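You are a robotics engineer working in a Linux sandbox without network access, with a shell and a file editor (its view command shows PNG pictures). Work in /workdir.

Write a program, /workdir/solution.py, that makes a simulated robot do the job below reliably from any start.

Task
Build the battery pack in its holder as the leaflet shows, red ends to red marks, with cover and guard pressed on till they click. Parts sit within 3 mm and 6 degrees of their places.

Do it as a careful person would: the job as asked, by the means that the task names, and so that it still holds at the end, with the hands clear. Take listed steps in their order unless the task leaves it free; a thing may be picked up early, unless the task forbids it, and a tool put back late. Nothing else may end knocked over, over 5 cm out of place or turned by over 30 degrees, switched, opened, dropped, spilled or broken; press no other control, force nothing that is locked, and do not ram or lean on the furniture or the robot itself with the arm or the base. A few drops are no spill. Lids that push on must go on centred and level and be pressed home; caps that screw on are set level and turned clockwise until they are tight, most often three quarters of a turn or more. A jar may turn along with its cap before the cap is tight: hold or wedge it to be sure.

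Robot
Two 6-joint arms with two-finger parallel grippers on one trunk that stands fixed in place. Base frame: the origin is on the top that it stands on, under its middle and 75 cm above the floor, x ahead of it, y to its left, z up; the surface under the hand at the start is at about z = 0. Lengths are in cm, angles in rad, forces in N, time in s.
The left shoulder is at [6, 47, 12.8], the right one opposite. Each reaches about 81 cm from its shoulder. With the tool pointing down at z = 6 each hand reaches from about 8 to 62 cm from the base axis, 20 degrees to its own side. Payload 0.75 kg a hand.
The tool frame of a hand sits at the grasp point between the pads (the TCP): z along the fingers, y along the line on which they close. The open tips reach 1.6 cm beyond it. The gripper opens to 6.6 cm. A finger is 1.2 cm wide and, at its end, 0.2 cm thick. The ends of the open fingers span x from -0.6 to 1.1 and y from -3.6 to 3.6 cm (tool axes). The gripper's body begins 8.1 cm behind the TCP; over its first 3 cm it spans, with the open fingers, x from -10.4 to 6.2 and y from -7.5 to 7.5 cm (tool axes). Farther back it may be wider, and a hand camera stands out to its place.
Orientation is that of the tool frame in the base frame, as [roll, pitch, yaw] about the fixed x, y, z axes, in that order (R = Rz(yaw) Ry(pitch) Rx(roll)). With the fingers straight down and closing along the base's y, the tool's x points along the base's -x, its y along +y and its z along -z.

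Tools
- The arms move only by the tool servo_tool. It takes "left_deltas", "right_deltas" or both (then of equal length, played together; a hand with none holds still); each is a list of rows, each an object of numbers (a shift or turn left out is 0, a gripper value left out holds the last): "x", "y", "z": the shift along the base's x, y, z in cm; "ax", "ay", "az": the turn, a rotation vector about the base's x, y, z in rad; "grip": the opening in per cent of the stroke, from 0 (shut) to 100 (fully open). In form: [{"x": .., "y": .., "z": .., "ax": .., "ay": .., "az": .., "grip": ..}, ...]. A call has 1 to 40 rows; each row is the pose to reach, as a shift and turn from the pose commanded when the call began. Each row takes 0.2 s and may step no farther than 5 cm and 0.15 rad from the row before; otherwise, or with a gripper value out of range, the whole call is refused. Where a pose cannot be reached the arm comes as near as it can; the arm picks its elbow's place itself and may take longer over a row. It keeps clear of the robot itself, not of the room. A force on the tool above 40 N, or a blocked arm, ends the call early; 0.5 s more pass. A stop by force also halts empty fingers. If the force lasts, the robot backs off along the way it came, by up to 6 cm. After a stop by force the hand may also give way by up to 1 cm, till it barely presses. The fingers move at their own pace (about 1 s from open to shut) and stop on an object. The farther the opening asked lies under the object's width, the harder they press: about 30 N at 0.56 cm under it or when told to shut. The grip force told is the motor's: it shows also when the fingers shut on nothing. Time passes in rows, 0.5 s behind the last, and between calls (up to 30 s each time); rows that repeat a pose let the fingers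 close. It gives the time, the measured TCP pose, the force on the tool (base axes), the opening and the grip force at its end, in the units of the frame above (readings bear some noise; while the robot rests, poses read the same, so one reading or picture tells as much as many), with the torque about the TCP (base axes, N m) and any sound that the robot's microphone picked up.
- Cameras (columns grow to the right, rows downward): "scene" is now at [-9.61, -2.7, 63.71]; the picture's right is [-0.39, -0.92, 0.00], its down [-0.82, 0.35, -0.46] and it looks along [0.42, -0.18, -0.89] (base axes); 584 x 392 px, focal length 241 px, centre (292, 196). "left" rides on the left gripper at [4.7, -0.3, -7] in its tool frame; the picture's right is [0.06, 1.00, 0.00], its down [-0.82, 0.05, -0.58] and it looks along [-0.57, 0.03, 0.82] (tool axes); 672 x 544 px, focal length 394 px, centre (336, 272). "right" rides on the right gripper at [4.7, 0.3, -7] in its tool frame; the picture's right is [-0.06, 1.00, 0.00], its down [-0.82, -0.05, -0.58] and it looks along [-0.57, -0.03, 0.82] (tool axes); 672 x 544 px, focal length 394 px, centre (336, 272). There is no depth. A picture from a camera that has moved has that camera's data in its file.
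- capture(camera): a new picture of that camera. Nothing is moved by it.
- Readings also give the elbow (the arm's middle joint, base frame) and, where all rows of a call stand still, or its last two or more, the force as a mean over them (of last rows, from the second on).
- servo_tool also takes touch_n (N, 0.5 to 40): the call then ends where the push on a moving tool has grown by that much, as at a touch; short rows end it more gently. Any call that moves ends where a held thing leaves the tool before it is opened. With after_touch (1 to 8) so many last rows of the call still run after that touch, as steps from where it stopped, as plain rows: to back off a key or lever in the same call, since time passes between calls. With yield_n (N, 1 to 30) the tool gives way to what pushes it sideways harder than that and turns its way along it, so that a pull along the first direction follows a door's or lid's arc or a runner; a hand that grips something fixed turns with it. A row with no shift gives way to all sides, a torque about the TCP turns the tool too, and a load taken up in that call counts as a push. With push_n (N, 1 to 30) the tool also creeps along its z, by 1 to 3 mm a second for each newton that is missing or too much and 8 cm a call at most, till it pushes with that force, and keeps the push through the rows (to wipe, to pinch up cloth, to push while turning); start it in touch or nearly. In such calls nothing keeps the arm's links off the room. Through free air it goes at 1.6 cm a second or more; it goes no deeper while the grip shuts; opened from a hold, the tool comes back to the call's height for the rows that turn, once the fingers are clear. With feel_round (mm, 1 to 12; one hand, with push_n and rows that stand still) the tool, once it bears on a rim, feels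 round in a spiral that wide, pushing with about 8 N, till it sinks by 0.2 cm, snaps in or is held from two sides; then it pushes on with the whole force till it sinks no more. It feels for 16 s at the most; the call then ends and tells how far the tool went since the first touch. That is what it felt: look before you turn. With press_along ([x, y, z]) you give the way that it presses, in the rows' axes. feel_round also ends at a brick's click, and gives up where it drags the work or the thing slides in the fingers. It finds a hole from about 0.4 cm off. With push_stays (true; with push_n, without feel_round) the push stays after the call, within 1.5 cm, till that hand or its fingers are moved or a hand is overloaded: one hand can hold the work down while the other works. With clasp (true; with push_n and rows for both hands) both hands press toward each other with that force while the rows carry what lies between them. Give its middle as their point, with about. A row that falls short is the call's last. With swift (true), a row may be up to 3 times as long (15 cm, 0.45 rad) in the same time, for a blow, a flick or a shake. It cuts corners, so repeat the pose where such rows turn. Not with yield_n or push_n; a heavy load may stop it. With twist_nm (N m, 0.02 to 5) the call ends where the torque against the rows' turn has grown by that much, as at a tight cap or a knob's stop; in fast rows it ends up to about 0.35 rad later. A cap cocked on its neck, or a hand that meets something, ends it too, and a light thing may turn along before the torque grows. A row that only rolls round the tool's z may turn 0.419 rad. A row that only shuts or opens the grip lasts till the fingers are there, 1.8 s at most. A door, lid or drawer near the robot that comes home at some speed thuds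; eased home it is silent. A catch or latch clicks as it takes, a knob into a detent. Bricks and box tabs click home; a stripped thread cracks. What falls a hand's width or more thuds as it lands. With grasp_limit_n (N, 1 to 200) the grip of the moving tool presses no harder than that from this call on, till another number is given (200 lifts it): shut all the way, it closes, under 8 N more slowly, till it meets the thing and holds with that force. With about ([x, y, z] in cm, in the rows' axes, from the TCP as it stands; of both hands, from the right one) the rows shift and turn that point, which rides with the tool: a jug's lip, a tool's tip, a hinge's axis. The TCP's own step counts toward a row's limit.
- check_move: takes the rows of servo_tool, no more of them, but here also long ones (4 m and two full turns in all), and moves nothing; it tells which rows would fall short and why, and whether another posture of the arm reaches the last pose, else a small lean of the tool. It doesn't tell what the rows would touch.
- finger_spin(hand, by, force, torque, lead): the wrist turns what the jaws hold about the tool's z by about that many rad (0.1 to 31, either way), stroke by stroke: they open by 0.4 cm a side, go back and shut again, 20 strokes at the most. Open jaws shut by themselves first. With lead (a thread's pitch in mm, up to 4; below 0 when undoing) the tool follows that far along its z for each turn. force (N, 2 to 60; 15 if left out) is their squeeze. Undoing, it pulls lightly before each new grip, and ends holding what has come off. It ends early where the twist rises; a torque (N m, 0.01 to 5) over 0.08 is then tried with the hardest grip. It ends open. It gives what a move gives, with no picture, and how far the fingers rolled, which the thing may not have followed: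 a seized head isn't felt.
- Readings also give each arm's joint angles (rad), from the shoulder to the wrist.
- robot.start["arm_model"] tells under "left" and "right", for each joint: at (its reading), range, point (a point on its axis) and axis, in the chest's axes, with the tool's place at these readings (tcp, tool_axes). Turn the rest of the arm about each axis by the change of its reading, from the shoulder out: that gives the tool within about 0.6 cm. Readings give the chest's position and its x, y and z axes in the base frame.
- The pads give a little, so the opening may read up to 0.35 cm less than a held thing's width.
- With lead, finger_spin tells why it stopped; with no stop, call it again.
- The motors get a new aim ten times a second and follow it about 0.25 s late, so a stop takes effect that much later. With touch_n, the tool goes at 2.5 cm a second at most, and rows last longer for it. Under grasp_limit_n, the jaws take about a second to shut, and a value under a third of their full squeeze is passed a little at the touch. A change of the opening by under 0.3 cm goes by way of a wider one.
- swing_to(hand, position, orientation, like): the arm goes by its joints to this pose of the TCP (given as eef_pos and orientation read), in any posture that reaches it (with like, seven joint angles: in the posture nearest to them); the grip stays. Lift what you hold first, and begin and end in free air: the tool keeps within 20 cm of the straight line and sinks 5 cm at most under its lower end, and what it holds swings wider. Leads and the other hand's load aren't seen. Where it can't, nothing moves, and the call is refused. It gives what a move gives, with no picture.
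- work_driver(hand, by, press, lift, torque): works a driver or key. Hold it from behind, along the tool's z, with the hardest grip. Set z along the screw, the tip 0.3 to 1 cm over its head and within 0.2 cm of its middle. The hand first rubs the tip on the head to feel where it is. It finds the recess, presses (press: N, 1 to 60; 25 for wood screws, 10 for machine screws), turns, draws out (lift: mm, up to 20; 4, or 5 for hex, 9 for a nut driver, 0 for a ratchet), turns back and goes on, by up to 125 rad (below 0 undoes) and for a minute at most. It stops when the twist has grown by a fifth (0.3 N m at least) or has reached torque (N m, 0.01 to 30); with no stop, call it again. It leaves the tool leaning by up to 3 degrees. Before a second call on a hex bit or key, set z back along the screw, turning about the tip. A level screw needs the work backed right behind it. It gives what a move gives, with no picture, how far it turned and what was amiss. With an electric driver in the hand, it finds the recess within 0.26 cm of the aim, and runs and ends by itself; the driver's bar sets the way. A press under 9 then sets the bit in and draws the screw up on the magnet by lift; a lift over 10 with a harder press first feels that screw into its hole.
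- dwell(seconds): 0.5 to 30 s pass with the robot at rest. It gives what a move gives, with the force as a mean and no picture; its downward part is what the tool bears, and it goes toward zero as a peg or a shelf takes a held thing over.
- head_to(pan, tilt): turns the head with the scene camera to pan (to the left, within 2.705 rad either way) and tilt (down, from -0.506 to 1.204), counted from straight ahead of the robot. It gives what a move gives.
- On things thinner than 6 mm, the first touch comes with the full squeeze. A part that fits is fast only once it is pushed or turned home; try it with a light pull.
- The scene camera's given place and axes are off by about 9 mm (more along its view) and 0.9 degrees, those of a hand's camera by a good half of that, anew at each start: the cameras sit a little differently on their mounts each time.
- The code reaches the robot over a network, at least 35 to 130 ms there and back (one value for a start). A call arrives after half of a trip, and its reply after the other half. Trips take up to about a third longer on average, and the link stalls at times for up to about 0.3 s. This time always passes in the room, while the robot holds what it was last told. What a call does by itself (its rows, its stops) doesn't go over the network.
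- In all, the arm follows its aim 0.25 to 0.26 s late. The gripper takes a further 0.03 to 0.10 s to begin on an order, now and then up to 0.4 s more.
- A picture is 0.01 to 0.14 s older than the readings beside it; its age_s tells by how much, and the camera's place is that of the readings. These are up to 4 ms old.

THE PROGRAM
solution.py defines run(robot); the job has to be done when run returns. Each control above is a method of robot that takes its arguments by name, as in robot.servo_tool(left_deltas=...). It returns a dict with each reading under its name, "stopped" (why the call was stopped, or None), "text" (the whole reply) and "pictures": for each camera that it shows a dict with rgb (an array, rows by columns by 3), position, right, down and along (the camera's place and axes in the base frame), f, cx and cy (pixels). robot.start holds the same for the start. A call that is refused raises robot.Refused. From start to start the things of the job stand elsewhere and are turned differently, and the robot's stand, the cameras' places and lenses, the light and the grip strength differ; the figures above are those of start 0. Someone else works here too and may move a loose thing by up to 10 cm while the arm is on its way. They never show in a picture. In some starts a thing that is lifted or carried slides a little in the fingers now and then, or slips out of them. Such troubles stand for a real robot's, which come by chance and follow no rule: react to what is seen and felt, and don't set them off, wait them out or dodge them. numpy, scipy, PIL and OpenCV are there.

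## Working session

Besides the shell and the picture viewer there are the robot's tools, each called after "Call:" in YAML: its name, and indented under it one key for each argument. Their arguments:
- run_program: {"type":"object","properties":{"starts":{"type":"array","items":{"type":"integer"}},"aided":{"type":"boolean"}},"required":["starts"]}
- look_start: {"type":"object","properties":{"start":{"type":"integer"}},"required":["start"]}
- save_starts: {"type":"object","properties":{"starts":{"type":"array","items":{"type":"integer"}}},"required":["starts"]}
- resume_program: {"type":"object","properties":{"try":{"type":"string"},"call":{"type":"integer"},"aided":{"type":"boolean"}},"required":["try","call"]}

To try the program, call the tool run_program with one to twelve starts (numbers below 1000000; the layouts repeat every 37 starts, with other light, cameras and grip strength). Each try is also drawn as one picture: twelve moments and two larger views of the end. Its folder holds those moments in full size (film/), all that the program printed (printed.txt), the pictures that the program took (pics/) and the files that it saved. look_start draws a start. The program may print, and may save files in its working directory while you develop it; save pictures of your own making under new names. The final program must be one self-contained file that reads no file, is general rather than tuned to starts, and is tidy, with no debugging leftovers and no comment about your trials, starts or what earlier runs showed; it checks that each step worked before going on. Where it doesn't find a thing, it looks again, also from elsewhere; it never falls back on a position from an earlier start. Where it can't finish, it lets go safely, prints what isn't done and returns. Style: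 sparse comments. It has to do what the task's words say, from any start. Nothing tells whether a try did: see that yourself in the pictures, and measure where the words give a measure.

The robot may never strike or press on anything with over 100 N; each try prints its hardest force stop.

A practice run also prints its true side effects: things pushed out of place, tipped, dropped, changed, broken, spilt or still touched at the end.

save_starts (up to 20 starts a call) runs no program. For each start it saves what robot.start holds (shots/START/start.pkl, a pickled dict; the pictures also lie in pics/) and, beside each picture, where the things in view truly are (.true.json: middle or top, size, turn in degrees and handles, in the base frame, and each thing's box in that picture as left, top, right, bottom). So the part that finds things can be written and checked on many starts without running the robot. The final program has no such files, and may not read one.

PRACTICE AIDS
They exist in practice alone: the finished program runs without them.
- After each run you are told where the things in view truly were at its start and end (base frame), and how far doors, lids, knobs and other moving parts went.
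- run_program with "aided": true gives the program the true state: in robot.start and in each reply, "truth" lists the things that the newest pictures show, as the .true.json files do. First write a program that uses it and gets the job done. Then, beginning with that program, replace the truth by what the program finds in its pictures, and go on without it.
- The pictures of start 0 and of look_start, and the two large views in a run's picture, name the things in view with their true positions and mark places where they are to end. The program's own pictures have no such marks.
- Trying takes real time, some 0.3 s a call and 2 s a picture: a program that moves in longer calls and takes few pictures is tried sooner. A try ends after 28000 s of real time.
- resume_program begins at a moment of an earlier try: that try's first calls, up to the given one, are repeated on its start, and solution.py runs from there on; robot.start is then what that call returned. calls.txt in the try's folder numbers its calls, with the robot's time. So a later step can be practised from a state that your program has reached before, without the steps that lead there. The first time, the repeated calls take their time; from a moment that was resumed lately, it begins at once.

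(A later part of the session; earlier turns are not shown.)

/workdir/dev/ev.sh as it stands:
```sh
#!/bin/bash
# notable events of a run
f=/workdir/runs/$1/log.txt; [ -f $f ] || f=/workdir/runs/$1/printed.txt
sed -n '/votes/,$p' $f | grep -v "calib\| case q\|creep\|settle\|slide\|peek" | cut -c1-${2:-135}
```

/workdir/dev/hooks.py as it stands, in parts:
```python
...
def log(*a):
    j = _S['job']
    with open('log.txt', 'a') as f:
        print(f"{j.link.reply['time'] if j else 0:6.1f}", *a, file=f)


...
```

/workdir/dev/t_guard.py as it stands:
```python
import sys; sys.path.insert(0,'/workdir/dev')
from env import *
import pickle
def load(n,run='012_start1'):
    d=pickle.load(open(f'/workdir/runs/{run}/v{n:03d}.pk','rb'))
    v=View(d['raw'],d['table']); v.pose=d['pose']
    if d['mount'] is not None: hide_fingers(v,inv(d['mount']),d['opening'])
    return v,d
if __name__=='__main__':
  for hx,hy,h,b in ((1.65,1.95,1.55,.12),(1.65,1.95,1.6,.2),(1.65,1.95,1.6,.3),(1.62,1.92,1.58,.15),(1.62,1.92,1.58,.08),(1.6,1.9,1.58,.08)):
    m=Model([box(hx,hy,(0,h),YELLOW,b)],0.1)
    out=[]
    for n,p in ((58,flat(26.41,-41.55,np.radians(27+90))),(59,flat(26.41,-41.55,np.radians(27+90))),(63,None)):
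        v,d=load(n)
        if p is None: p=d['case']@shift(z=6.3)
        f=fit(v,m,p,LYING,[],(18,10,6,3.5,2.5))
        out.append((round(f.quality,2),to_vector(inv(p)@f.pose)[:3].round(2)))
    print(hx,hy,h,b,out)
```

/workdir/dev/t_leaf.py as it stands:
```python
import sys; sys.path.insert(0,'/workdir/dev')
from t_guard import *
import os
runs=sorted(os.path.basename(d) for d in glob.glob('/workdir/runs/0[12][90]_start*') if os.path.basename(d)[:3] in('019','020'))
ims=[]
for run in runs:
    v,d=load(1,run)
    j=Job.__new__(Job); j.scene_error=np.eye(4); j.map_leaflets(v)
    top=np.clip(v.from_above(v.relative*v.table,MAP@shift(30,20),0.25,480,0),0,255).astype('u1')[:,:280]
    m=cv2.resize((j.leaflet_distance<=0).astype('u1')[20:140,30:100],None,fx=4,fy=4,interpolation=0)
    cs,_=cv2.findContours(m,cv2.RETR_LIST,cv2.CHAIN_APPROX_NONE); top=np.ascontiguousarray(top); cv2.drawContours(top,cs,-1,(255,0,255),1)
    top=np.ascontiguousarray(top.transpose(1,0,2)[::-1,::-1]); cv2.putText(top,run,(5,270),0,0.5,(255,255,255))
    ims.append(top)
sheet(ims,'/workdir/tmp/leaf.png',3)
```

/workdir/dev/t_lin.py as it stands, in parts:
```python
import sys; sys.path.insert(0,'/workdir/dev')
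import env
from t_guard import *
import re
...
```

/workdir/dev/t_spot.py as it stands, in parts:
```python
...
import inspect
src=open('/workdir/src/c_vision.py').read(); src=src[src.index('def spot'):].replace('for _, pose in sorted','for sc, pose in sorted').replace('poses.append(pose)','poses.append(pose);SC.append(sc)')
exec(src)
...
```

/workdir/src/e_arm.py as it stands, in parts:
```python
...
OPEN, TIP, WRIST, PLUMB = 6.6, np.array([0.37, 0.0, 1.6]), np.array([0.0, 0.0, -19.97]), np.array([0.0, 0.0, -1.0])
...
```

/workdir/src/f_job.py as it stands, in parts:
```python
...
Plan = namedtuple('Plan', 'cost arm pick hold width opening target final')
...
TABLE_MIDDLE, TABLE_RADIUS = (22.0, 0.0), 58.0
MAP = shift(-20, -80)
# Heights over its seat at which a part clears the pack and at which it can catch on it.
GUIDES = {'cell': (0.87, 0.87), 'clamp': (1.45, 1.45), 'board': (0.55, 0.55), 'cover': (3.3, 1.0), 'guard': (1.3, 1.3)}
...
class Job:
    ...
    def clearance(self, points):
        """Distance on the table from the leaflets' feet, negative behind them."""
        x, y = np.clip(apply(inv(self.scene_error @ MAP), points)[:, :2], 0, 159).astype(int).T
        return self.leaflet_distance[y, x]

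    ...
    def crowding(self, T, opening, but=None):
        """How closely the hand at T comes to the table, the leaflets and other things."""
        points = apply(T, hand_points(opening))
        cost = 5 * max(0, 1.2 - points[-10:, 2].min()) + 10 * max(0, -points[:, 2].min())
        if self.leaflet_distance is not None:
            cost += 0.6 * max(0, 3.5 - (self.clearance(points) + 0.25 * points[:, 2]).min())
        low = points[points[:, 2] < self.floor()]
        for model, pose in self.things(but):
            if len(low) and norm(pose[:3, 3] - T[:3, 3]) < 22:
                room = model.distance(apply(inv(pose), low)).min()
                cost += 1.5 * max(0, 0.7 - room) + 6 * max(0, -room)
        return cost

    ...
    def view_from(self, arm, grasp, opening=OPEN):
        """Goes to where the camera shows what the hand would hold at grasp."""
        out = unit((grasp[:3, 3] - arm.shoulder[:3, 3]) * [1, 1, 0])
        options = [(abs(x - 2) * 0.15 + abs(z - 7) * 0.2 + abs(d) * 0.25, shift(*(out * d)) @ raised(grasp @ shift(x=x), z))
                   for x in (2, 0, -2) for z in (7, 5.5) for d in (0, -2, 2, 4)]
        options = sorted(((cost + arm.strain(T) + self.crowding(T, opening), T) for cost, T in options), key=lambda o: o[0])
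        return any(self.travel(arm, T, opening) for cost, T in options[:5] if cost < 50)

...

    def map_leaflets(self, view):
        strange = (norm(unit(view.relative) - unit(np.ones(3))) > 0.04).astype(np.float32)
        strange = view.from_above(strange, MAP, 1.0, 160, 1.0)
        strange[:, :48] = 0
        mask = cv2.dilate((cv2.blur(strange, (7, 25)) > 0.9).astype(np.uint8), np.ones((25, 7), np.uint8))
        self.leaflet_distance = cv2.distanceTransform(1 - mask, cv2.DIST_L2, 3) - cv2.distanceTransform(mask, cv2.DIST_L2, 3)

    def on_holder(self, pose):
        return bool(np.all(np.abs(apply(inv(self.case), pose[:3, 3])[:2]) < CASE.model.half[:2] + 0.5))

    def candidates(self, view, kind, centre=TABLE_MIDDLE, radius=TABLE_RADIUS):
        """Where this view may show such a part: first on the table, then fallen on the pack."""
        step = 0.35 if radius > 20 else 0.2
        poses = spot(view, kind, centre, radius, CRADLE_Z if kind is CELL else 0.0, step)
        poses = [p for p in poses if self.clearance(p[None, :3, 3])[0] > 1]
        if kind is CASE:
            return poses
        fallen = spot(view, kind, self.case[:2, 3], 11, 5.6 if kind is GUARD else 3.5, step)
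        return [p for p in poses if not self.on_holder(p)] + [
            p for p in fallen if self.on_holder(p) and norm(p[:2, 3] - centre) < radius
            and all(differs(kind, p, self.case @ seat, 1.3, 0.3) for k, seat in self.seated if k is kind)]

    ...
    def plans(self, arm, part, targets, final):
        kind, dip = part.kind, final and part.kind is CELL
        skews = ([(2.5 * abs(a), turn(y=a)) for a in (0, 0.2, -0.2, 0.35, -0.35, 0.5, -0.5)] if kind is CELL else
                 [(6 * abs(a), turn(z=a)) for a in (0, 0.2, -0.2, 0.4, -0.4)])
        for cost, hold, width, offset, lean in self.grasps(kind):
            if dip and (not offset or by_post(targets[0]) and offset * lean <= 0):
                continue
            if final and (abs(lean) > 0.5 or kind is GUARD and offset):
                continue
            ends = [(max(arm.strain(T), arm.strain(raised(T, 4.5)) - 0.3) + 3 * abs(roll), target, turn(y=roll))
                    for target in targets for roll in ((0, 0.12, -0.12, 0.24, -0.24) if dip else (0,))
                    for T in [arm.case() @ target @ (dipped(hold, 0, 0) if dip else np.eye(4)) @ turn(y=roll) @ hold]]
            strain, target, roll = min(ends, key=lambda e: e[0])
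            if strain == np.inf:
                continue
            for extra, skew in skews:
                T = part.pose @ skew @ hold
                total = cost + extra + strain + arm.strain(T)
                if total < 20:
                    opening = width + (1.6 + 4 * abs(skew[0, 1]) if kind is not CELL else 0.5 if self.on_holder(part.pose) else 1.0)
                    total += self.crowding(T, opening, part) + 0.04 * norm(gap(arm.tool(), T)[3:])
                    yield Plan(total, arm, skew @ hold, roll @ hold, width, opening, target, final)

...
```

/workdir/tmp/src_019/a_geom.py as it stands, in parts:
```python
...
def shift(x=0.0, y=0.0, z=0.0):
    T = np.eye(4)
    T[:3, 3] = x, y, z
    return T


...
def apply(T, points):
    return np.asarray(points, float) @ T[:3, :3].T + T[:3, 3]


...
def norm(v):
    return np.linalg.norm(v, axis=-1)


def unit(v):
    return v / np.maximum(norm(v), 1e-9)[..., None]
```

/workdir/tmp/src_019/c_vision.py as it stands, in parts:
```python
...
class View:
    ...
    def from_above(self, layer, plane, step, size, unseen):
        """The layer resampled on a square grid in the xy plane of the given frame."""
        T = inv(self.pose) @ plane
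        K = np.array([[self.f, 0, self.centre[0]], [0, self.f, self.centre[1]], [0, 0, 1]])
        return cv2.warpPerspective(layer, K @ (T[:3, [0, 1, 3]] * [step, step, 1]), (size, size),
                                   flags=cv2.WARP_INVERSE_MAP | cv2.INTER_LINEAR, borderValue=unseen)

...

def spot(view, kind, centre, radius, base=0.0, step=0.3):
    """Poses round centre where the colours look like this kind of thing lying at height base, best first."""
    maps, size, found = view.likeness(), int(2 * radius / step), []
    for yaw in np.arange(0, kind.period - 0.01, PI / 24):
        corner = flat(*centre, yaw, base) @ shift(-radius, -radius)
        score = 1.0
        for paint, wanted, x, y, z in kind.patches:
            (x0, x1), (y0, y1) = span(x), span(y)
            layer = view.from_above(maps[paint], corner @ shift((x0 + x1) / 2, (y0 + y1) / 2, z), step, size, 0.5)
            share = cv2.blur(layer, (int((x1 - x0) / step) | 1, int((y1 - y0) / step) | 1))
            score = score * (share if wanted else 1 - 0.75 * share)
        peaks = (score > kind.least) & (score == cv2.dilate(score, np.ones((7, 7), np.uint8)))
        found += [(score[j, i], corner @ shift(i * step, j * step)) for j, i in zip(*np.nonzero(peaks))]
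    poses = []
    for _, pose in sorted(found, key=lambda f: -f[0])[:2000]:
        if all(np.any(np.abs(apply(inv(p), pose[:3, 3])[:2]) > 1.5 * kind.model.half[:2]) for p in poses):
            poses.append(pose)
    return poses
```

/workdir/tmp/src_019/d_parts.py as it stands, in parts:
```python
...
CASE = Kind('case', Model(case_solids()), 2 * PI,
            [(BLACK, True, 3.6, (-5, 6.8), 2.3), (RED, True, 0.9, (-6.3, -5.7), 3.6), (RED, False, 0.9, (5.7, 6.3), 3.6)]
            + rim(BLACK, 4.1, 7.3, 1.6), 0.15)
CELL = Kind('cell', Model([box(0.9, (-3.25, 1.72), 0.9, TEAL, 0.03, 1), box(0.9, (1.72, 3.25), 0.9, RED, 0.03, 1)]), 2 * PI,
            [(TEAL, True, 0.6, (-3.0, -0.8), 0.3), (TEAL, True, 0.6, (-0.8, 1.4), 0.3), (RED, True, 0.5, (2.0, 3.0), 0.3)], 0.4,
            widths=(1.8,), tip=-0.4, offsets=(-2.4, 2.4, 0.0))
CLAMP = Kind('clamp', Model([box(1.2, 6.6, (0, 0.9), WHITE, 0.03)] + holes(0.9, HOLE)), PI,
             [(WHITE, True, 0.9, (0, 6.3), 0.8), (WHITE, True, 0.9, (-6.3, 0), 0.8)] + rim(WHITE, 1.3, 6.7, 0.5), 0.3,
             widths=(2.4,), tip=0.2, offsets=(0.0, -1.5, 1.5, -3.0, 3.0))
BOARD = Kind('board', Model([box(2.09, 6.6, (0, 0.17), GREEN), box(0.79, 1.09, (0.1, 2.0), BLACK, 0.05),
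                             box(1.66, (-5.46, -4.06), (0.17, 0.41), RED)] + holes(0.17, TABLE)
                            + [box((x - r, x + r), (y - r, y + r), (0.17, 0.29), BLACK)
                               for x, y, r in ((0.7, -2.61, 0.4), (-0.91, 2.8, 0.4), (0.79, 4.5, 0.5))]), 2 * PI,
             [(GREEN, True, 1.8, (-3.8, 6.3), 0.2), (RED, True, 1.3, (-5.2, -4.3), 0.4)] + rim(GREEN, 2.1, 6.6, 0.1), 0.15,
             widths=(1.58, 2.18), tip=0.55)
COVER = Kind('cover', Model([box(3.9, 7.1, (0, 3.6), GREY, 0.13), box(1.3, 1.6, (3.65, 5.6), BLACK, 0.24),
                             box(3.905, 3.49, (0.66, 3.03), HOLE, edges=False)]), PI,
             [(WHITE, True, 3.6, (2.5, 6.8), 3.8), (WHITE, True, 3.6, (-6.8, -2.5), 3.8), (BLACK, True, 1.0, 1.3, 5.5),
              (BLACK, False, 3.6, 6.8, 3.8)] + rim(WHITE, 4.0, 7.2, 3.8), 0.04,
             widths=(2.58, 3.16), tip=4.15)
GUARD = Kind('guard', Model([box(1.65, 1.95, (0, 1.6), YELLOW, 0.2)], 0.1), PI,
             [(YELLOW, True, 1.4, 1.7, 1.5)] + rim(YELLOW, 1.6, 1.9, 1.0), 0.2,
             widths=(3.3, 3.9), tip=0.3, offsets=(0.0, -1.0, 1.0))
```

View /workdir/tmp/leaf.png

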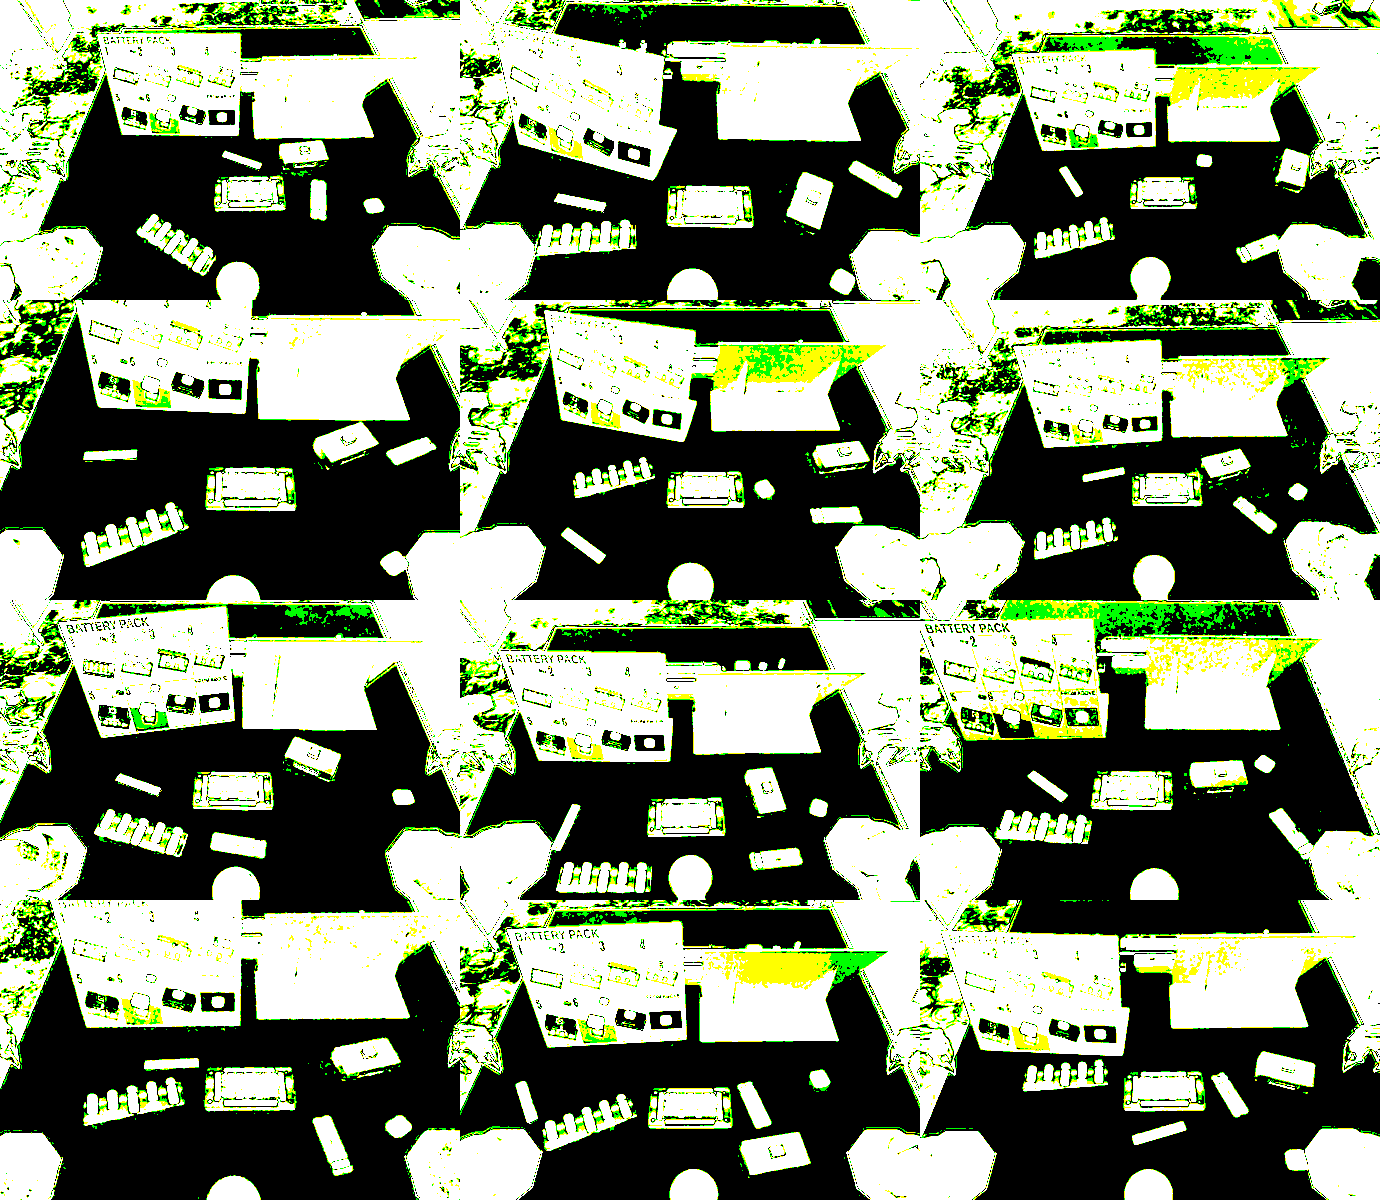

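```bash
cd /workdir; python3 - <<'E'
p='src/f_job.py'; s=open(p).read()
a=s.index("    def map_leaflets"); b=s.index("    def on_holder")
s=s[:a]+'''    def map_leaflets(self, view):
        """Marks the wide stretches ahead in which the table does not show."""
        bare = (norm(unit(view.relative) - unit(np.ones(3))) < 0.034).astype(np.uint8)
        _, labels, stats, _ = cv2.connectedComponentsWithStats(bare, connectivity=4)
        hidden = (bare == 0) | (stats[labels, cv2.CC_STAT_AREA] < 2000)
        hidden = (view.from_above(hidden.astype(np.float32), MAP, 1.0, 160, 1.0) > 0.5).astype(np.uint8)
        hidden[:, :48] = 0
        mask = np.zeros_like(hidden)
        for degrees in range(-28, 29, 4):
            corners = np.round(cv2.boxPoints(((16, 16), (14, 27), degrees))).astype(np.int32)
            block = cv2.fillPoly(np.zeros((33, 33), np.uint8), [corners], 1)
            mask |= cv2.morphologyEx(hidden, cv2.MORPH_OPEN, block & block[::-1, ::-1])
        self.leaflet_distance = cv2.distanceTransform(1 - mask, cv2.DIST_L2, 3) - cv2.distanceTransform(mask, cv2.DIST_L2, 3)

'''+s[b:]
s=s.replace('''            cost += 0.6 * max(0, 3.5 - (self.clearance(points) + 0.25 * points[:, 2]).min())
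''','''            outer = np.vstack([points, apply(T, WRIST + [(-4, 0, 0), (4, 0, 0), (0, -4, 0), (0, 4, 0)])])
            room = (self.clearance(outer) + LEAFLET_LEAN * outer[:, 2]).min()
            cost += 0.6 * max(0, 3.5 - room) + 8 * max(0, -room)
''')
s=s.replace("MAP = shift(-20, -80)\n","MAP, LEAFLET_LEAN = shift(-20, -80), 0.25\n")
s=s.replace("for cost, T in options[:5] if cost < 50)","for cost, T in options[:5] if cost < 20)")
s=s.replace('''                    yield Plan(total, arm, skew @ hold, roll @ hold, width, opening, target, final)''','''                if total < 20:
                    yield Plan(total, arm, skew @ hold, roll @ hold, width, opening, target, final)''')
open(p,'w').write(s)
E
cat >> dev/t_leaf.py <<'E'
for run in runs:
    v,d=load(1,run); j=Job.__new__(Job); j.scene_error=np.eye(4); j.map_leaflets(v); j.seated=[]
    j.case=j.candidates(v,CASE)[0]
    print(run,[(k.name,len(c),c[0][:2,3].round(0).tolist(),round(float(j.clearance(c[0][None,:3,3])[0]),1)) for k in (CELL,CLAMP,BOARD,COVER,GUARD) for c in [j.candidates(v,k)]])
E
python3 dev/t_leaf.py
```

```text
019_start43 [('cell', 5, [8.0, 11.0], 41.1), ('clamp', 2, [39.0, -3.0], 12.2), ('board', 1, [24.0, -26.0], 23.9), ('cover', 5, [39.0, -23.0], 9.6), ('guard', 1, [21.0, -42.0], 26.6)]
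019_start52 [('cell', 5, [14.0, 17.0], 18.0), ('clamp', 4, [23.0, 30.0], 13.2), ('board', 1, [31.0, -51.0], 13.3), ('cover', 7, [22.0, -30.0], 22.0), ('guard', 1, [3.0, -34.0], 41.1)]
019_start60 [('cell', 5, [9.0, 32.0], 34.1), ('clamp', 7, [31.0, 28.0], 14.3), ('board', 1, [8.0, -31.0], 40.1), ('cover', 6, [34.0, -47.0], 14.3), ('guard', 1, [38.0, -18.0], 10.5)]
019_start73 [('cell', 5, [17.0, 17.0], 34.4), ('clamp', 3, [37.0, 32.0], 16.2), ('board', 1, [39.0, -47.0], 11.5), ('cover', 5, [39.0, -29.0], 11.5), ('guard', 1, [8.0, -35.0], 37.9)]
020_start41 [('cell', 5, [28.0, 31.0], 22.0), ('clamp', 4, [11.0, 27.0], 35.7), ('board', 1, [19.0, -39.0], 27.6), ('cover', 7, [37.0, -43.0], 12.4), ('guard', 1, [27.0, -20.0], 22.0)]
020_start42 [('cell', 5, [10.0, 26.0], 35.3), ('clamp', 6, [33.0, 16.0], 13.8), ('board', 1, [18.0, -31.0], 30.6), ('cover', 6, [35.0, -24.0], 14.3), ('guard', 1, [26.0, -46.0], 22.7)]
020_start44 [('cell', 5, [14.0, 23.0], 33.4), ('clamp', 2, [28.0, 26.0], 19.1), ('board', 1, [11.0, -2.0], 38.1), ('cover', 5, [36.0, -23.0], 14.2), ('guard', 1, [24.0, -46.0], 16.4)]
020_start47 [('cell', 5, [1.0, 22.0], 35.3), ('clamp', 4, [15.0, 35.0], 22.9), ('board', 2, [6.0, -22.0], 34.4), ('cover', 5, [25.0, -21.0], 16.2), ('guard', 1, [21.0, -37.0], 21.0)]
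020_start53 [('cell', 5, [16.0, 32.0], 32.1), ('clamp', 5, [28.0, 29.0], 19.8), ('board', 1, [14.0, -36.0], 25.9), ('cover', 10, [30.0, -18.0], 19.1), ('guard', 1, [35.0, -32.0], 14.3)]
020_start55 [('cell', 5, [25.0, 19.0], 22.0), ('clamp', 5, [34.0, 16.0], 12.4), ('board', 1, [13.0, -22.0], 35.3), ('cover', 7, [35.0, -33.0], 15.3), ('guard', 1, [17.0, -37.0], 32.5)]
020_start62 [('cell', 5, [19.0, 22.0], 23.9), ('clamp', 3, [23.0, 45.0], 18.1), ('board', 1, [22.0, -16.0], 21.0), ('cover', 5, [8.0, -19.0], 34.4), ('guard', 1, [30.0, -35.0], 15.3)]
020_start69 [('cell', 5, [30.0, 28.0], 8.6), ('clamp', 5, [15.0, -2.0], 28.4), ('board', 2, [26.0, -21.0], 22.9), ('cover', 6, [31.0, -35.0], 17.2), ('guard', 1, [7.0, -34.0], 38.3)]
```

View /workdir/tmp/leaf.png

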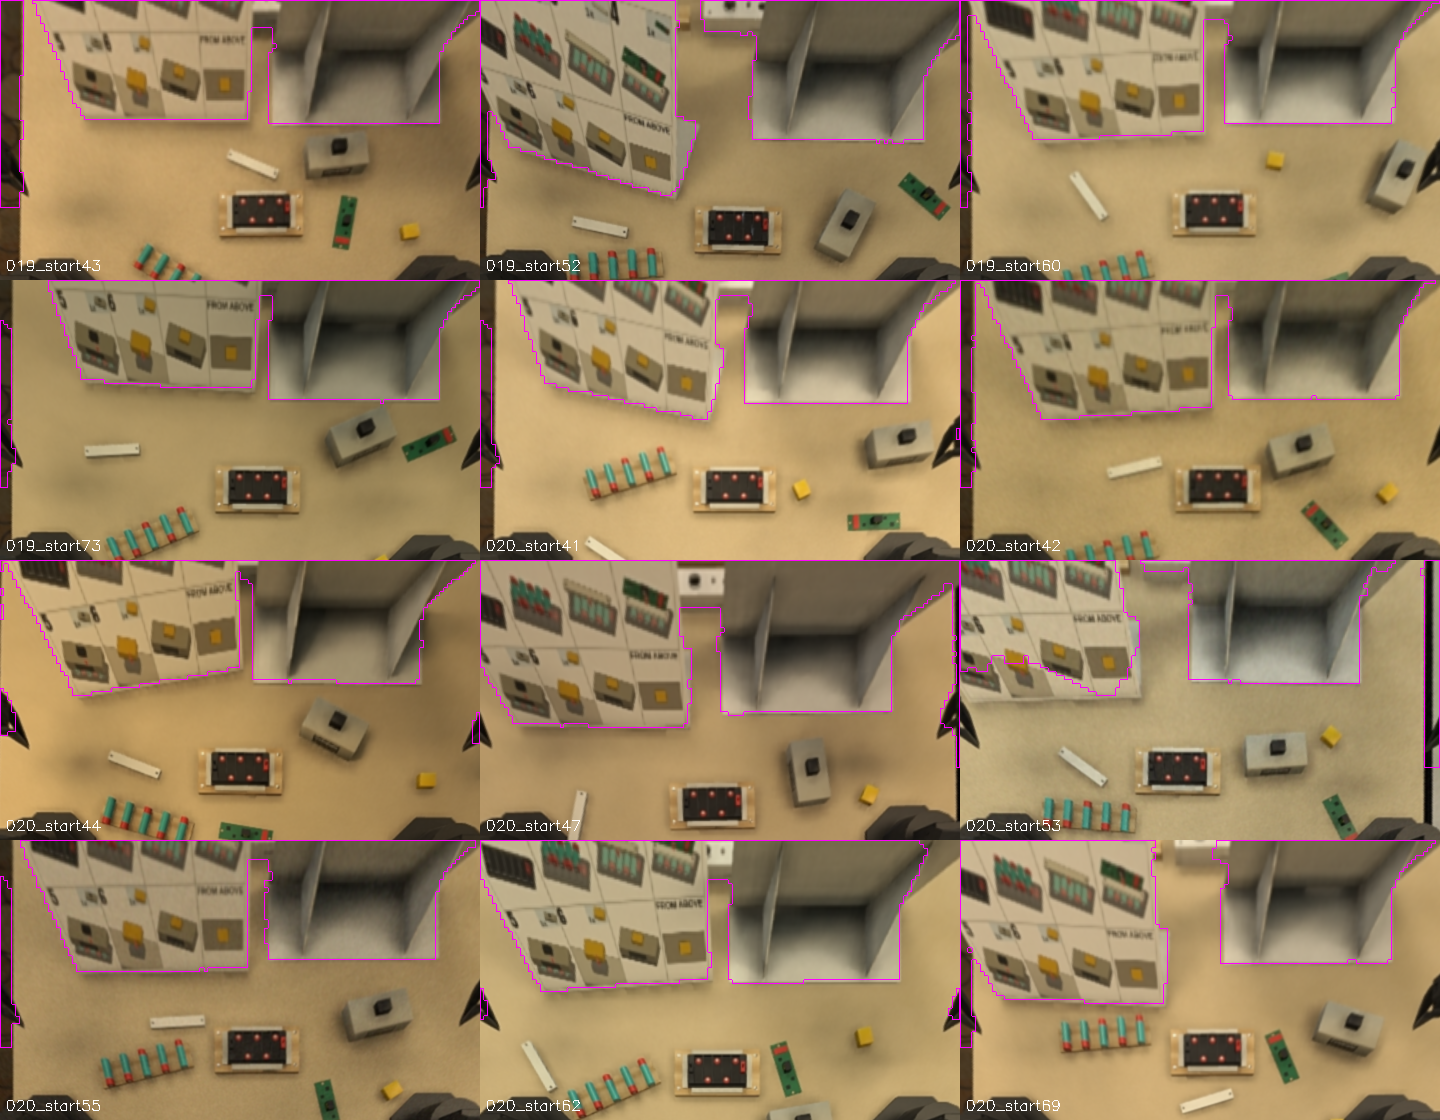

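```bash
cd /workdir; python3 - <<'E'
p='src/f_job.py'; s=open(p).read()
s=s.replace('''        bare = (norm(unit(view.relative) - unit(np.ones(3))) < 0.034).astype(np.uint8)
''','''        bare = (norm(unit(view.relative) - unit(np.ones(3))) < 0.034).astype(np.uint8)
        bare = cv2.erode(cv2.medianBlur(bare, 3), np.ones((3, 3), np.uint8))
''')
open(p,'w').write(s)
s=open('dev/t_leaf.py').read()
s=s[:s.rindex('for run in runs')]
open('dev/t_leaf.py','w').write(s)
E
python3 dev/t_leaf.py; cat > dev/t_cand.py <<'E'
import sys; sys.path.insert(0,'/workdir/dev')
from t_guard import *
import os,inspect
src=open('/workdir/src/c_vision.py').read(); src=src[src.index('def spot('):].replace("for _, pose in sorted","for sc, pose in sorted").replace("poses.append(pose)","poses.append(pose); SC[id(pose)]=sc")
SC={}; exec(src)
runs=sorted(os.path.basename(d) for d in glob.glob('/workdir/runs/'+sys.argv[1]+'_start*'))
for run in runs:
    v,d=load(1,run); j=Job.__new__(Job); j.scene_error=np.eye(4); j.map_leaflets(v); j.seated=[]
    j.case=j.candidates(v,CASE)[0]
    for k in (CLAMP,BOARD,COVER,GUARD):
        c=j.candidates(v,k)
        if len(c)>1: print(run,k.name,' '.join(f'({p[0,3]:.0f},{p[1,3]:.0f}){SC[id(p)]:.2f}' for p in c[:5]))
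E
python3 dev/t_cand.py '0[12][90]'
```

```text
Traceback (most recent call last):
  File "/workdir/dev/t_cand.py", line 12, in <module>
    if len(c)>1: print(run,k.name,' '.join(f'({p[0,3]:.0f},{p[1,3]:.0f}){SC[id(p)]:.2f}' for p in c[:5]))
                                  ~~~~~~~~^^^^^^^^^^^^^^^^^^^^^^^^^^^^^^^^^^^^^^^^^^^^^^^^^^^^^^^^^^^^^^
  File "/workdir/dev/t_cand.py", line 12, in <genexpr>
    if len(c)>1: print(run,k.name,' '.join(f'({p[0,3]:.0f},{p[1,3]:.0f}){SC[id(p)]:.2f}' for p in c[:5]))
                                                                         ~~^^^^^^^
KeyError: 140193350462096
```

View /workdir/tmp/leaf.png

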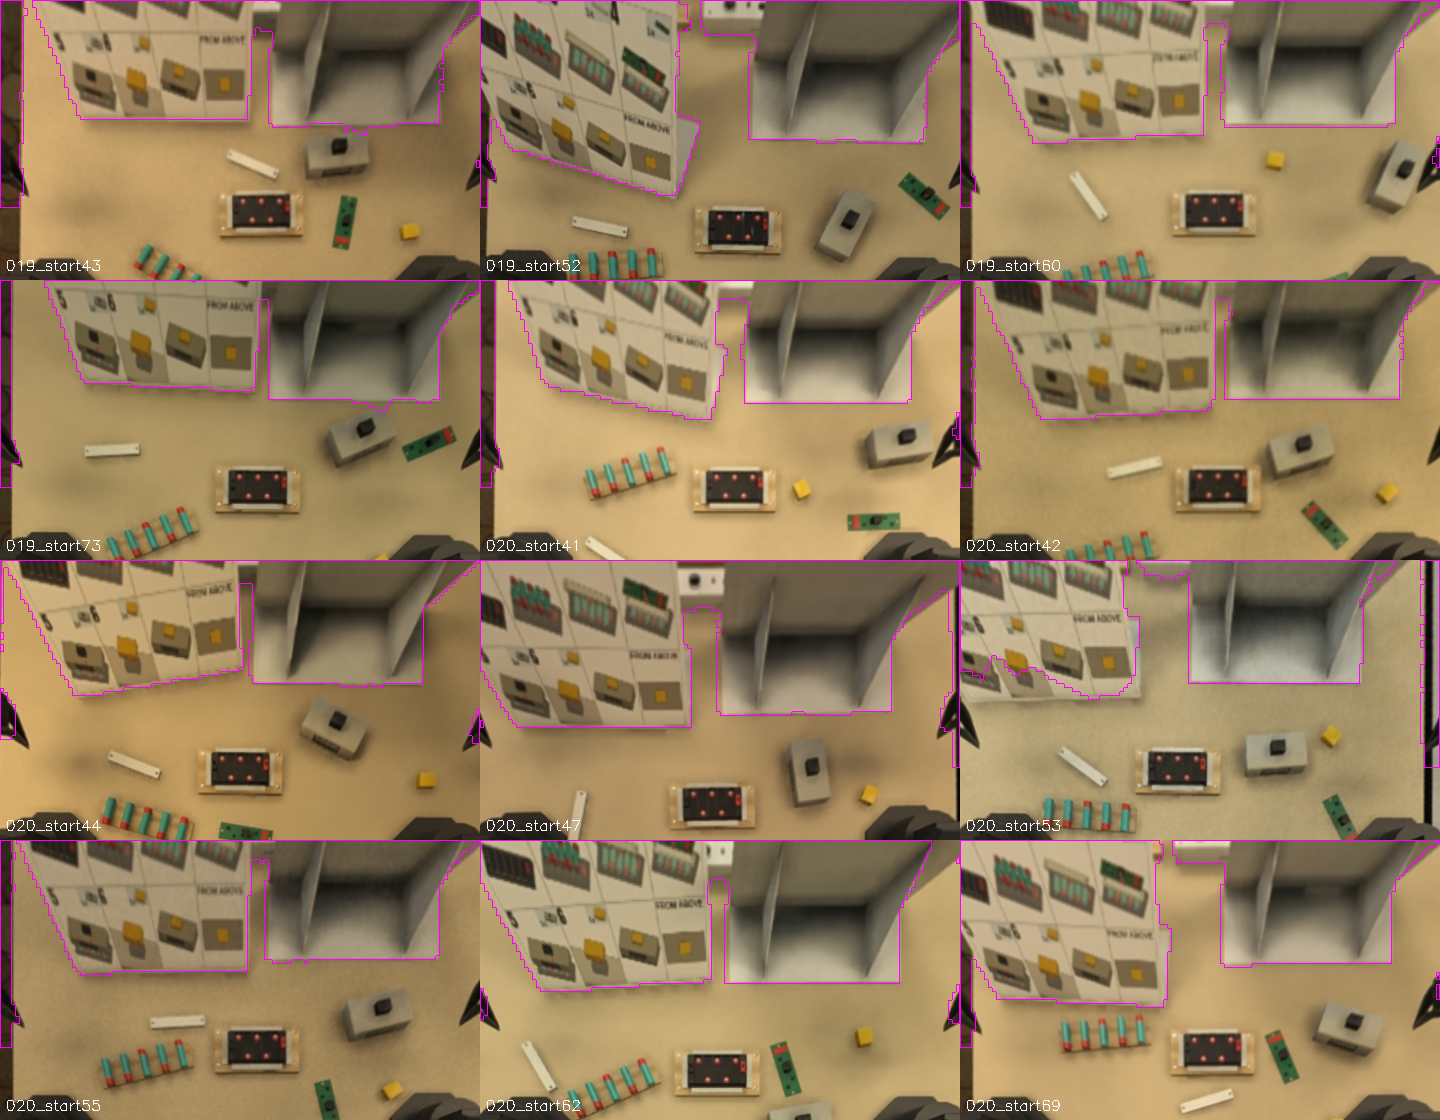

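```bash
cd /workdir; python3 - <<'E'
p='src/f_job.py'; s=open(p).read()
s=s.replace('''        bare = (norm(unit(view.relative) - unit(np.ones(3))) < 0.034).astype(np.uint8)
        bare = cv2.erode(cv2.medianBlur(bare, 3), np.ones((3, 3), np.uint8))
''','''        light = cv2.GaussianBlur(np.log(view.relative.mean(2) + 0.05), (0, 0), 0.9)
        bare = (norm(unit(view.relative) - unit(np.ones(3))) < 0.034) & (np.hypot(*np.gradient(light)) < 0.028)
        bare = cv2.erode(cv2.medianBlur(bare.astype(np.uint8), 3), np.ones((2, 2), np.uint8))
''')
open(p,'w').write(s)
s=open('dev/t_cand.py').read()
s=s.replace("SC={}; exec(src)","import env\nenv.SC=SC={}; exec(src,env.__dict__)")
open('dev/t_cand.py','w').write(s)
E
python3 dev/t_leaf.py; python3 dev/t_cand.py '0[12][90]'
```

```text
010_start1 clamp (35,37)0.77 (12,-43)0.49 (12,-51)0.36 (30,-3)0.32
010_start1 board (41,-3)0.83 (32,-8)0.18
010_start1 cover (23,-29)0.83 (6,-56)0.14 (10,-43)0.10 (-4,-67)0.06 (-3,2)0.05
019_start43 clamp (39,-3)0.97 (20,-5)0.44
019_start43 cover (39,-23)0.72 (-3,1)0.06 (0,-72)0.05 (-8,48)0.04 (22,-2)0.06
019_start52 clamp (23,30)0.96 (11,-53)0.35 (16,-5)0.41 (25,-4)0.35
019_start52 cover (22,-30)0.77 (6,-57)0.17 (-2,-3)0.05 (-9,-50)0.05 (-16,49)0.04
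019_start60 clamp (31,28)0.95 (12,-53)0.36 (11,-51)0.33 (14,-46)0.32 (33,-48)0.31
019_start60 cover (34,-47)0.72 (5,-55)0.13 (-2,-2)0.07 (10,-42)0.05 (23,-0)0.05
019_start73 clamp (37,32)0.95 (21,-5)0.46 (30,-4)0.30
019_start73 cover (39,-29)0.52 (6,-56)0.11 (24,-67)0.07 (-2,2)0.05 (23,-1)0.05
020_start41 clamp (11,27)0.98 (14,-44)0.41 (13,-53)0.36 (21,-5)0.43
020_start41 cover (37,-43)0.63 (8,-51)0.11 (-1,-2)0.06 (11,-42)0.05 (-3,-67)0.05
020_start42 clamp (33,16)0.88 (13,-44)0.46 (13,-56)0.38 (12,-53)0.36 (21,-5)0.41
020_start42 cover (35,-24)0.81 (7,-56)0.17 (11,-44)0.09 (-2,-3)0.06 (-3,-71)0.05
020_start44 clamp (28,26)0.99 (21,-1)0.32
020_start44 cover (36,-23)0.78 (1,-66)0.06 (-3,2)0.06 (-15,50)0.05 (24,-3)0.04
020_start47 clamp (15,35)0.92 (6,-61)0.36 (12,2)0.41 (21,1)0.35
020_start47 cover (25,-21)0.78 (-1,-64)0.08 (9,-51)0.07 (-0,-2)0.06 (15,5)0.05
020_start53 clamp (28,29)0.93 (13,-46)0.32 (30,4)0.42 (21,4)0.42
020_start53 cover (30,-18)0.78 (-7,-52)0.08 (-3,1)0.05 (10,-45)0.05 (1,-61)0.05
020_start55 clamp (34,16)0.91 (14,-46)0.45 (12,-52)0.36 (21,-5)0.48 (30,-3)0.33
020_start55 cover (35,-33)0.50 (6,-56)0.13 (11,-44)0.08 (-2,-3)0.06 (26,-68)0.05
020_start62 clamp (23,45)0.97 (11,-53)0.36 (14,-46)0.33
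020_start62 cover (8,-19)0.83 (-0,-58)0.18 (6,-54)0.12 (-2,-3)0.06 (11,-45)0.05
020_start69 clamp (15,-2)0.99 (13,-53)0.32 (12,-50)0.30 (21,-4)0.39 (29,-3)0.31
020_start69 board (26,-21)0.84 (28,-14)0.15
020_start69 cover (31,-35)0.79 (6,-56)0.10 (-2,-2)0.06 (-8,-47)0.05 (23,-0)0.05
```

View /workdir/tmp/leaf.png

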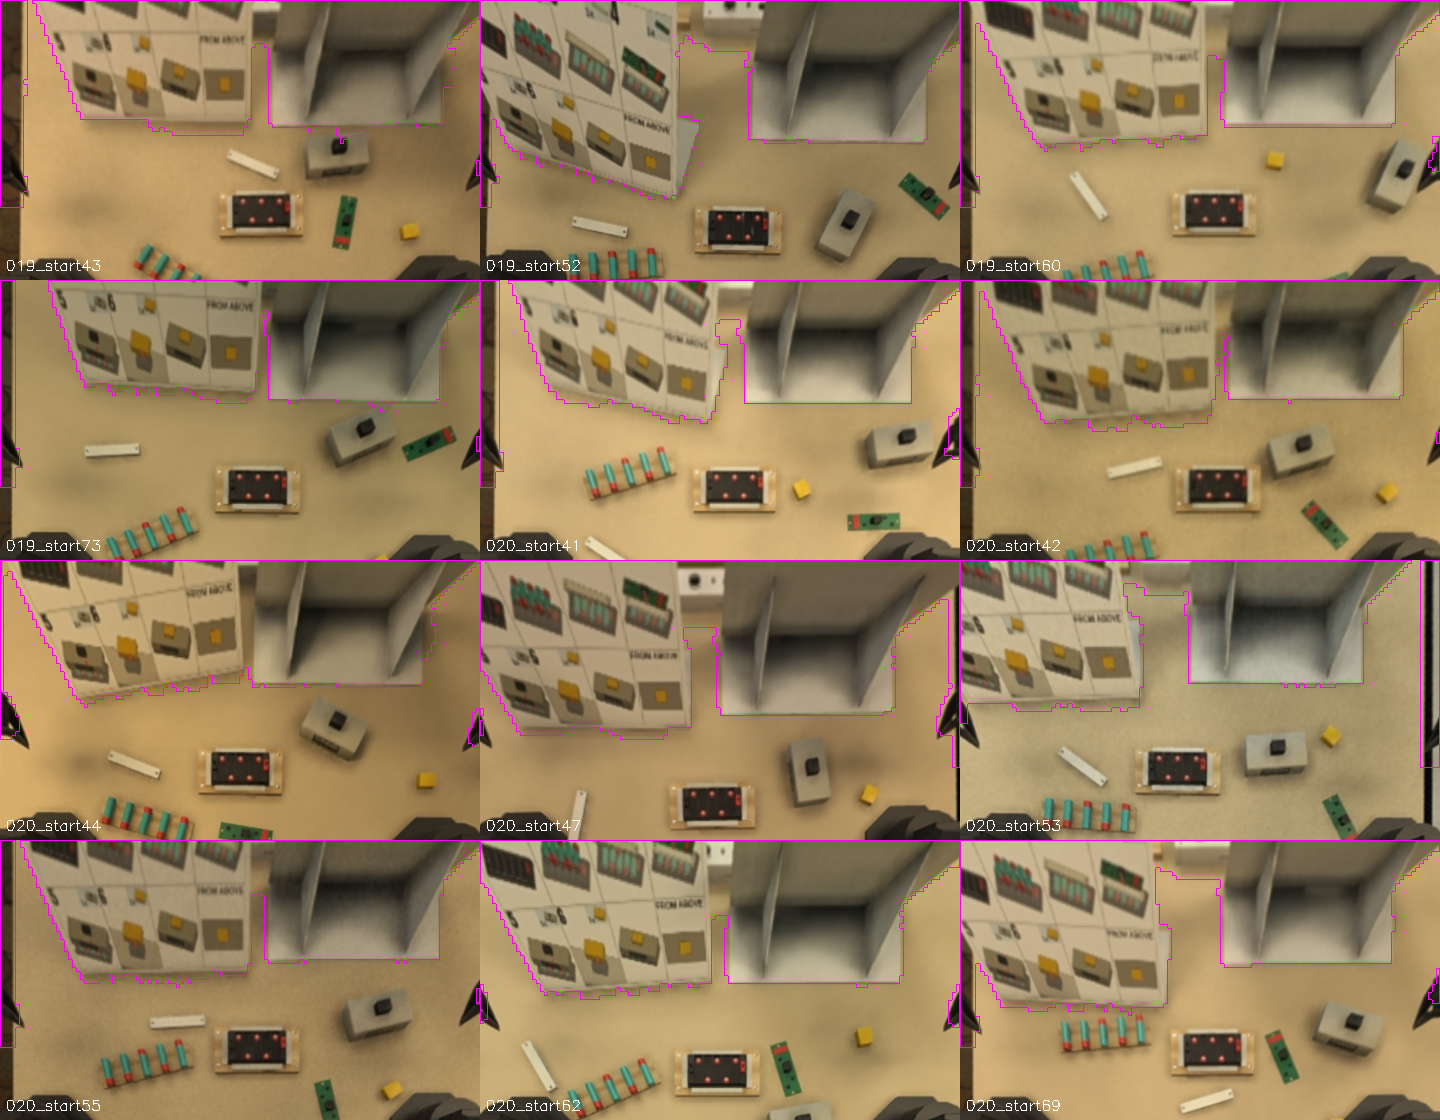

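```bash
cd /workdir; python3 - <<'E'
p='src/f_job.py'; s=open(p).read()
s=s.replace("np.gradient(light)) < 0.028)","np.gradient(light)) < 0.038)")
s=s.replace('''        poses = [p for p in poses if self.clearance(p[None, :3, 3])[0] > 1]
''','''        poses = [p for p in poses if self.clearance(p[None, :3, 3])[0] > 1 and norm(p[:2, 3]) > 5
                 and all(norm(p[:2, 3] - arm.shoulder[:2, 3]) > 10 for arm in self.arms)]
''')
open(p,'w').write(s)
E
python3 dev/t_leaf.py; bash dev/ev.sh 020_start53 125 | awk '$1>400 && $1<560' | grep -v CHECK; grep -h "entered" runs/020_*/log.txt | awk '{print $3,$0}' | sort | cut -d' ' -f2- | cut -c1-100
```

```text
 410.3 level clamp q=0.88 n=174 f045_071 at [26.91  6.25  3.81] d [-0.08 -0.06  0.   -0.    0.    0.24]
 410.3 perched clamp q=0.67 n=182 f045_072 at [26.76  6.31  4.54] d [-0.23  0.01  0.73  6.29 -0.08  1.42]
 410.3 DONE clamp
 416.7 plan board right 1.8 pick [-1.03  0.    2.03  3.06 -0.    0.7 ] width 2.18 True
 422.6 locate board q=0.89 n=313 f046_073 at [ 15.75 -34.71  -0.01] d [ 0.93  0.58 -0.01  0.04  0.01 -2.23]
 422.6 plan board right 1.71 pick [-1.03  0.    2.03  3.06 -0.    0.7 ] width 2.18 True
 425.1 locate board q=0.76 n=297 f047_074 at [ 15.81 -34.7   -0.01] d [ 0.02  0.05 -0.    0.2  -0.09  0.15]
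 431.7 grasp board left 0.02 width 2.08 [-0.1  -0.06  0.   -0.13 -0.   -0.11]
 440.1 held board q=0.22 n=268 f048_075 at [27.95  5.93  8.29] d [  0.4    0.1   -0.43  -0.15 -19.18   0.05]
 453.6 plan board right 0.38 pick [-0.   -0.6   2.14 -2.14 -2.14 -0.16] width 1.58 True
 466.5 locate board q=0.99 n=375 f049_076 at [ 13.05 -19.88  -0.02] d [-1.15  0.07 -2.22 -0.12 -0.15 -0.27]
 466.5 plan board right 0.36 pick [-0.   -0.6   2.14 -2.14 -2.14 -0.16] width 1.58 True
 468.8 locate board q=0.88 n=303 f050_077 at [ 13.06 -19.92  -0.07] d [ 0.01 -0.04 -0.05 -0.03 -0.05 -0.02]
 475.6 grasp board left -0.02 width 1.49 [-0.02  0.02  0.07 -0.04 -0.7  -0.21]
 482.1 held board q=0.77 n=190 f051_078 at [27.45  5.91  9.97] d [ 0.02  0.01  0.03  0.03  0.03 -0.2 ]
 489.9 held board q=0.78 n=189 f052_080 at [27.43  5.88  5.79] d [-0.01 -0.   -0.    0.03  0.01 -0.05]
 498.4 entered board [ 0.07  0.04 -0.08  0.96 -0.43 -0.01] [ 1.8  5.1 13.4]
 510.3 level board q=0.83 n=249 f054_084 at [27.47  5.9   4.82] d [ 0.04 -0.01 -0.   -0.   -0.   -0.09]
 510.3 perched board q=0.72 n=257 f054_085 at [27.38  5.85  5.09] d [-0.04 -0.05  0.28 -2.39 -0.02 -0.91]
 510.3 DONE board
 510.3 plan cover right 0.38 pick [ 0.    0.6   5.74  2.14 -2.14  0.16] width 2.58 True
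 516.0 locate cover q=0.82 n=250 f055_086 at [ 30.88 -17.22   0.05] d [ 0.51 -0.83  0.05  0.04 -0.09 -2.68]
 516.0 plan cover right 0.36 pick [ 0.    0.6   5.74  2.14 -2.14  0.16] width 2.58 True
 518.0 locate cover q=0.94 n=185 f056_087 at [ 30.84 -17.24   0.01] d [-0.04 -0.02 -0.04  0.06 -0.07 -0.07]
 525.7 grasp cover left -0.06 width 2.52 [ 0.01 -0.06  0.11  0.33  0.76  0.06]
 537.5 held cover q=0.78 n=129 f057_088 at [27.44  5.94 11.15] d [-0.02 -0.04  0.1   0.02  0.02  0.14]
 543.2 held cover q=0.80 n=129 f058_090 at [27.46  5.9   5.74] d [ 0.    0.   -0.    0.01 -0.   -0.01]
 557.4 REPLY None ['heard: snap']
 557.4 entered cover [-0.01  0.08  0.07 -0.26 -0.2  -0.06] [2.3 1.8 6.3]
 452.5 entered board [-0.06  0.04 -0.03 -0.12 -0.49 -0.14] [-0.7  0.1  7.7]
 457.8 entered board [ 0.1   0.05 -0.08  0.37  0.71  0.12] [ 0.2  0.7 10.5]
 464.1 entered board [-0.04 -0.01 -0.02  0.13 -0.59 -0.09] [ 0.5 -0.7  9.4]
 464.7 entered board [-0.04  0.04 -0.03 -0.12  0.72 -0.31] [-0.4 -0.5  7.9]
 470.2 entered board [ 0.13 -0.08 -0.11 -0.09  0.46  0.22] [ 1.3 -1.7 13.8]
 470.5 entered board [ 0.    0.03  0.07 -0.06 -0.01  0.37] [ 1.8  2.  12.5]
 475.7 entered board [ 0.06  0.04 -0.03 -0.07  0.11 -0.08] [-0.1  0.2  6.9]
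 498.4 entered board [ 0.07  0.04 -0.08  0.96 -0.43 -0.01] [ 1.8  5.1 13.4]
 388.4 entered clamp [ 0.07 -0.14 -0.05 -0.75 -0.26  0.06] [ 1.7 -1.4 15.3]
 396.6 entered clamp [-0.04 -0.02 -0.02  0.08 -0.72 -0.06] [ 1.9 -4.5 10.8]
 399.0 entered clamp [-0.09 -0.02 -0.1   0.37 -0.5  -0.32] [ 0.1  2.6 13.3]
 400.8 entered clamp [-0.06 -0.06 -0.1  -0.23  0.6  -0.07] [ 0.5 -2.3 10.9]
 408.6 entered clamp [-0.06  0.12  0.01 -0.21 -1.12  0.03] [0.4 2.  7.5]
 413.2 entered clamp [ 0.02  0.04 -0.04  0.49 -0.88 -0.08] [ 1.5  2.5 12. ]
 415.1 entered clamp [ 0.08 -0.25 -0.06 -0.7  -0.34 -0.11] [ 2.  -2.5 11.5]
 417.0 entered clamp [-0.    0.01 -0.07 -0.27 -0.86  0.01] [0.2 0.1 8.7]
 513.3 entered cover [ 0.02  0.03  0.02  0.6  -0.2   0.08] [-0.9 -0.8 12. ]
 514.7 entered cover [-0.06  0.07 -0.   -0.49 -0.27  0.4 ] [ 0.4 -0.5 14.3]
 517.8 entered cover [ 0.03  0.11  0.02 -0.27  0.24 -0.07] [-0.4 -3.8  7.7]
 525.8 entered cover [ 0.03  0.    0.09  0.93  0.33 -0.08] [0.5 0.4 5.1]
 528.5 entered cover [-0.05  0.07  0.01  0.22 -0.67  0.05] [1.3 0.8 6.4]
 535.2 entered cover [ 0.05  0.02 -0.01  0.84  0.03  0.25] [ 1.7  3.  12.7]
 545.7 entered cover [ 0.07 -0.05  0.04  0.67  0.36 -0.29] [1.5 3.6 4.3]
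 557.4 entered cover [-0.01  0.08  0.07 -0.26 -0.2  -0.06] [2.3 1.8 6.3]
 556.5 entered guard [-0.03  0.08  1.16  0.61  0.7   0.05] [ 0.6  1.  12.4]
 559.0 entered guard [-0.11  0.06  1.11 -0.09 -0.18  0.27] [ 2.3  3.1 11.3]
 562.9 entered guard [ 0.03  0.12  1.18  1.01 -0.06 -0.13] [ 3.   4.6 11.3]
 576.4 entered guard [ 0.02  0.   -0.09  0.27  0.34  0.19] [-0.6  1.   3.1]
 578.4 entered guard [ 0.05 -0.02 -0.1   0.32  0.28 -0.12] [ 1.4  6.  12.6]
 583.5 entered guard [ 0.06 -0.08 -0.12 -0.02 -0.45 -0.45] [1.7 6.3 8.5]
 583.9 entered guard [-0.02 -0.01 -0.15  0.85 -0.21  0.13] [ 2.4  1.4 11.1]
 599.3 entered guard [ 0.21 -0.05  1.11  0.37 -0.39  0.28] [ 2.6  6.1 13.2]
 606.8 entered guard [ 0.23 -0.03  1.12  0.15  0.22 -0.08] [ 1.9  5.1 11.9]
 628.3 entered guard [-0.02  0.03 -0.11  0.66  0.12  0.13] [0.2 2.8 4.7]
 630.6 entered guard [ 0.02 -0.04 -0.15  0.1  -0.83 -0.35] [ 1.5  3.8 10.5]
 631.2 entered guard [-0.03 -0.04 -0.12  0.3   0.79  0.08] [0.8 2.9 3.4]
 682.4 entered guard [-0.02  0.1  -0.12  0.29 -0.24  0.18] [ 0.5  1.2 13.3]
```

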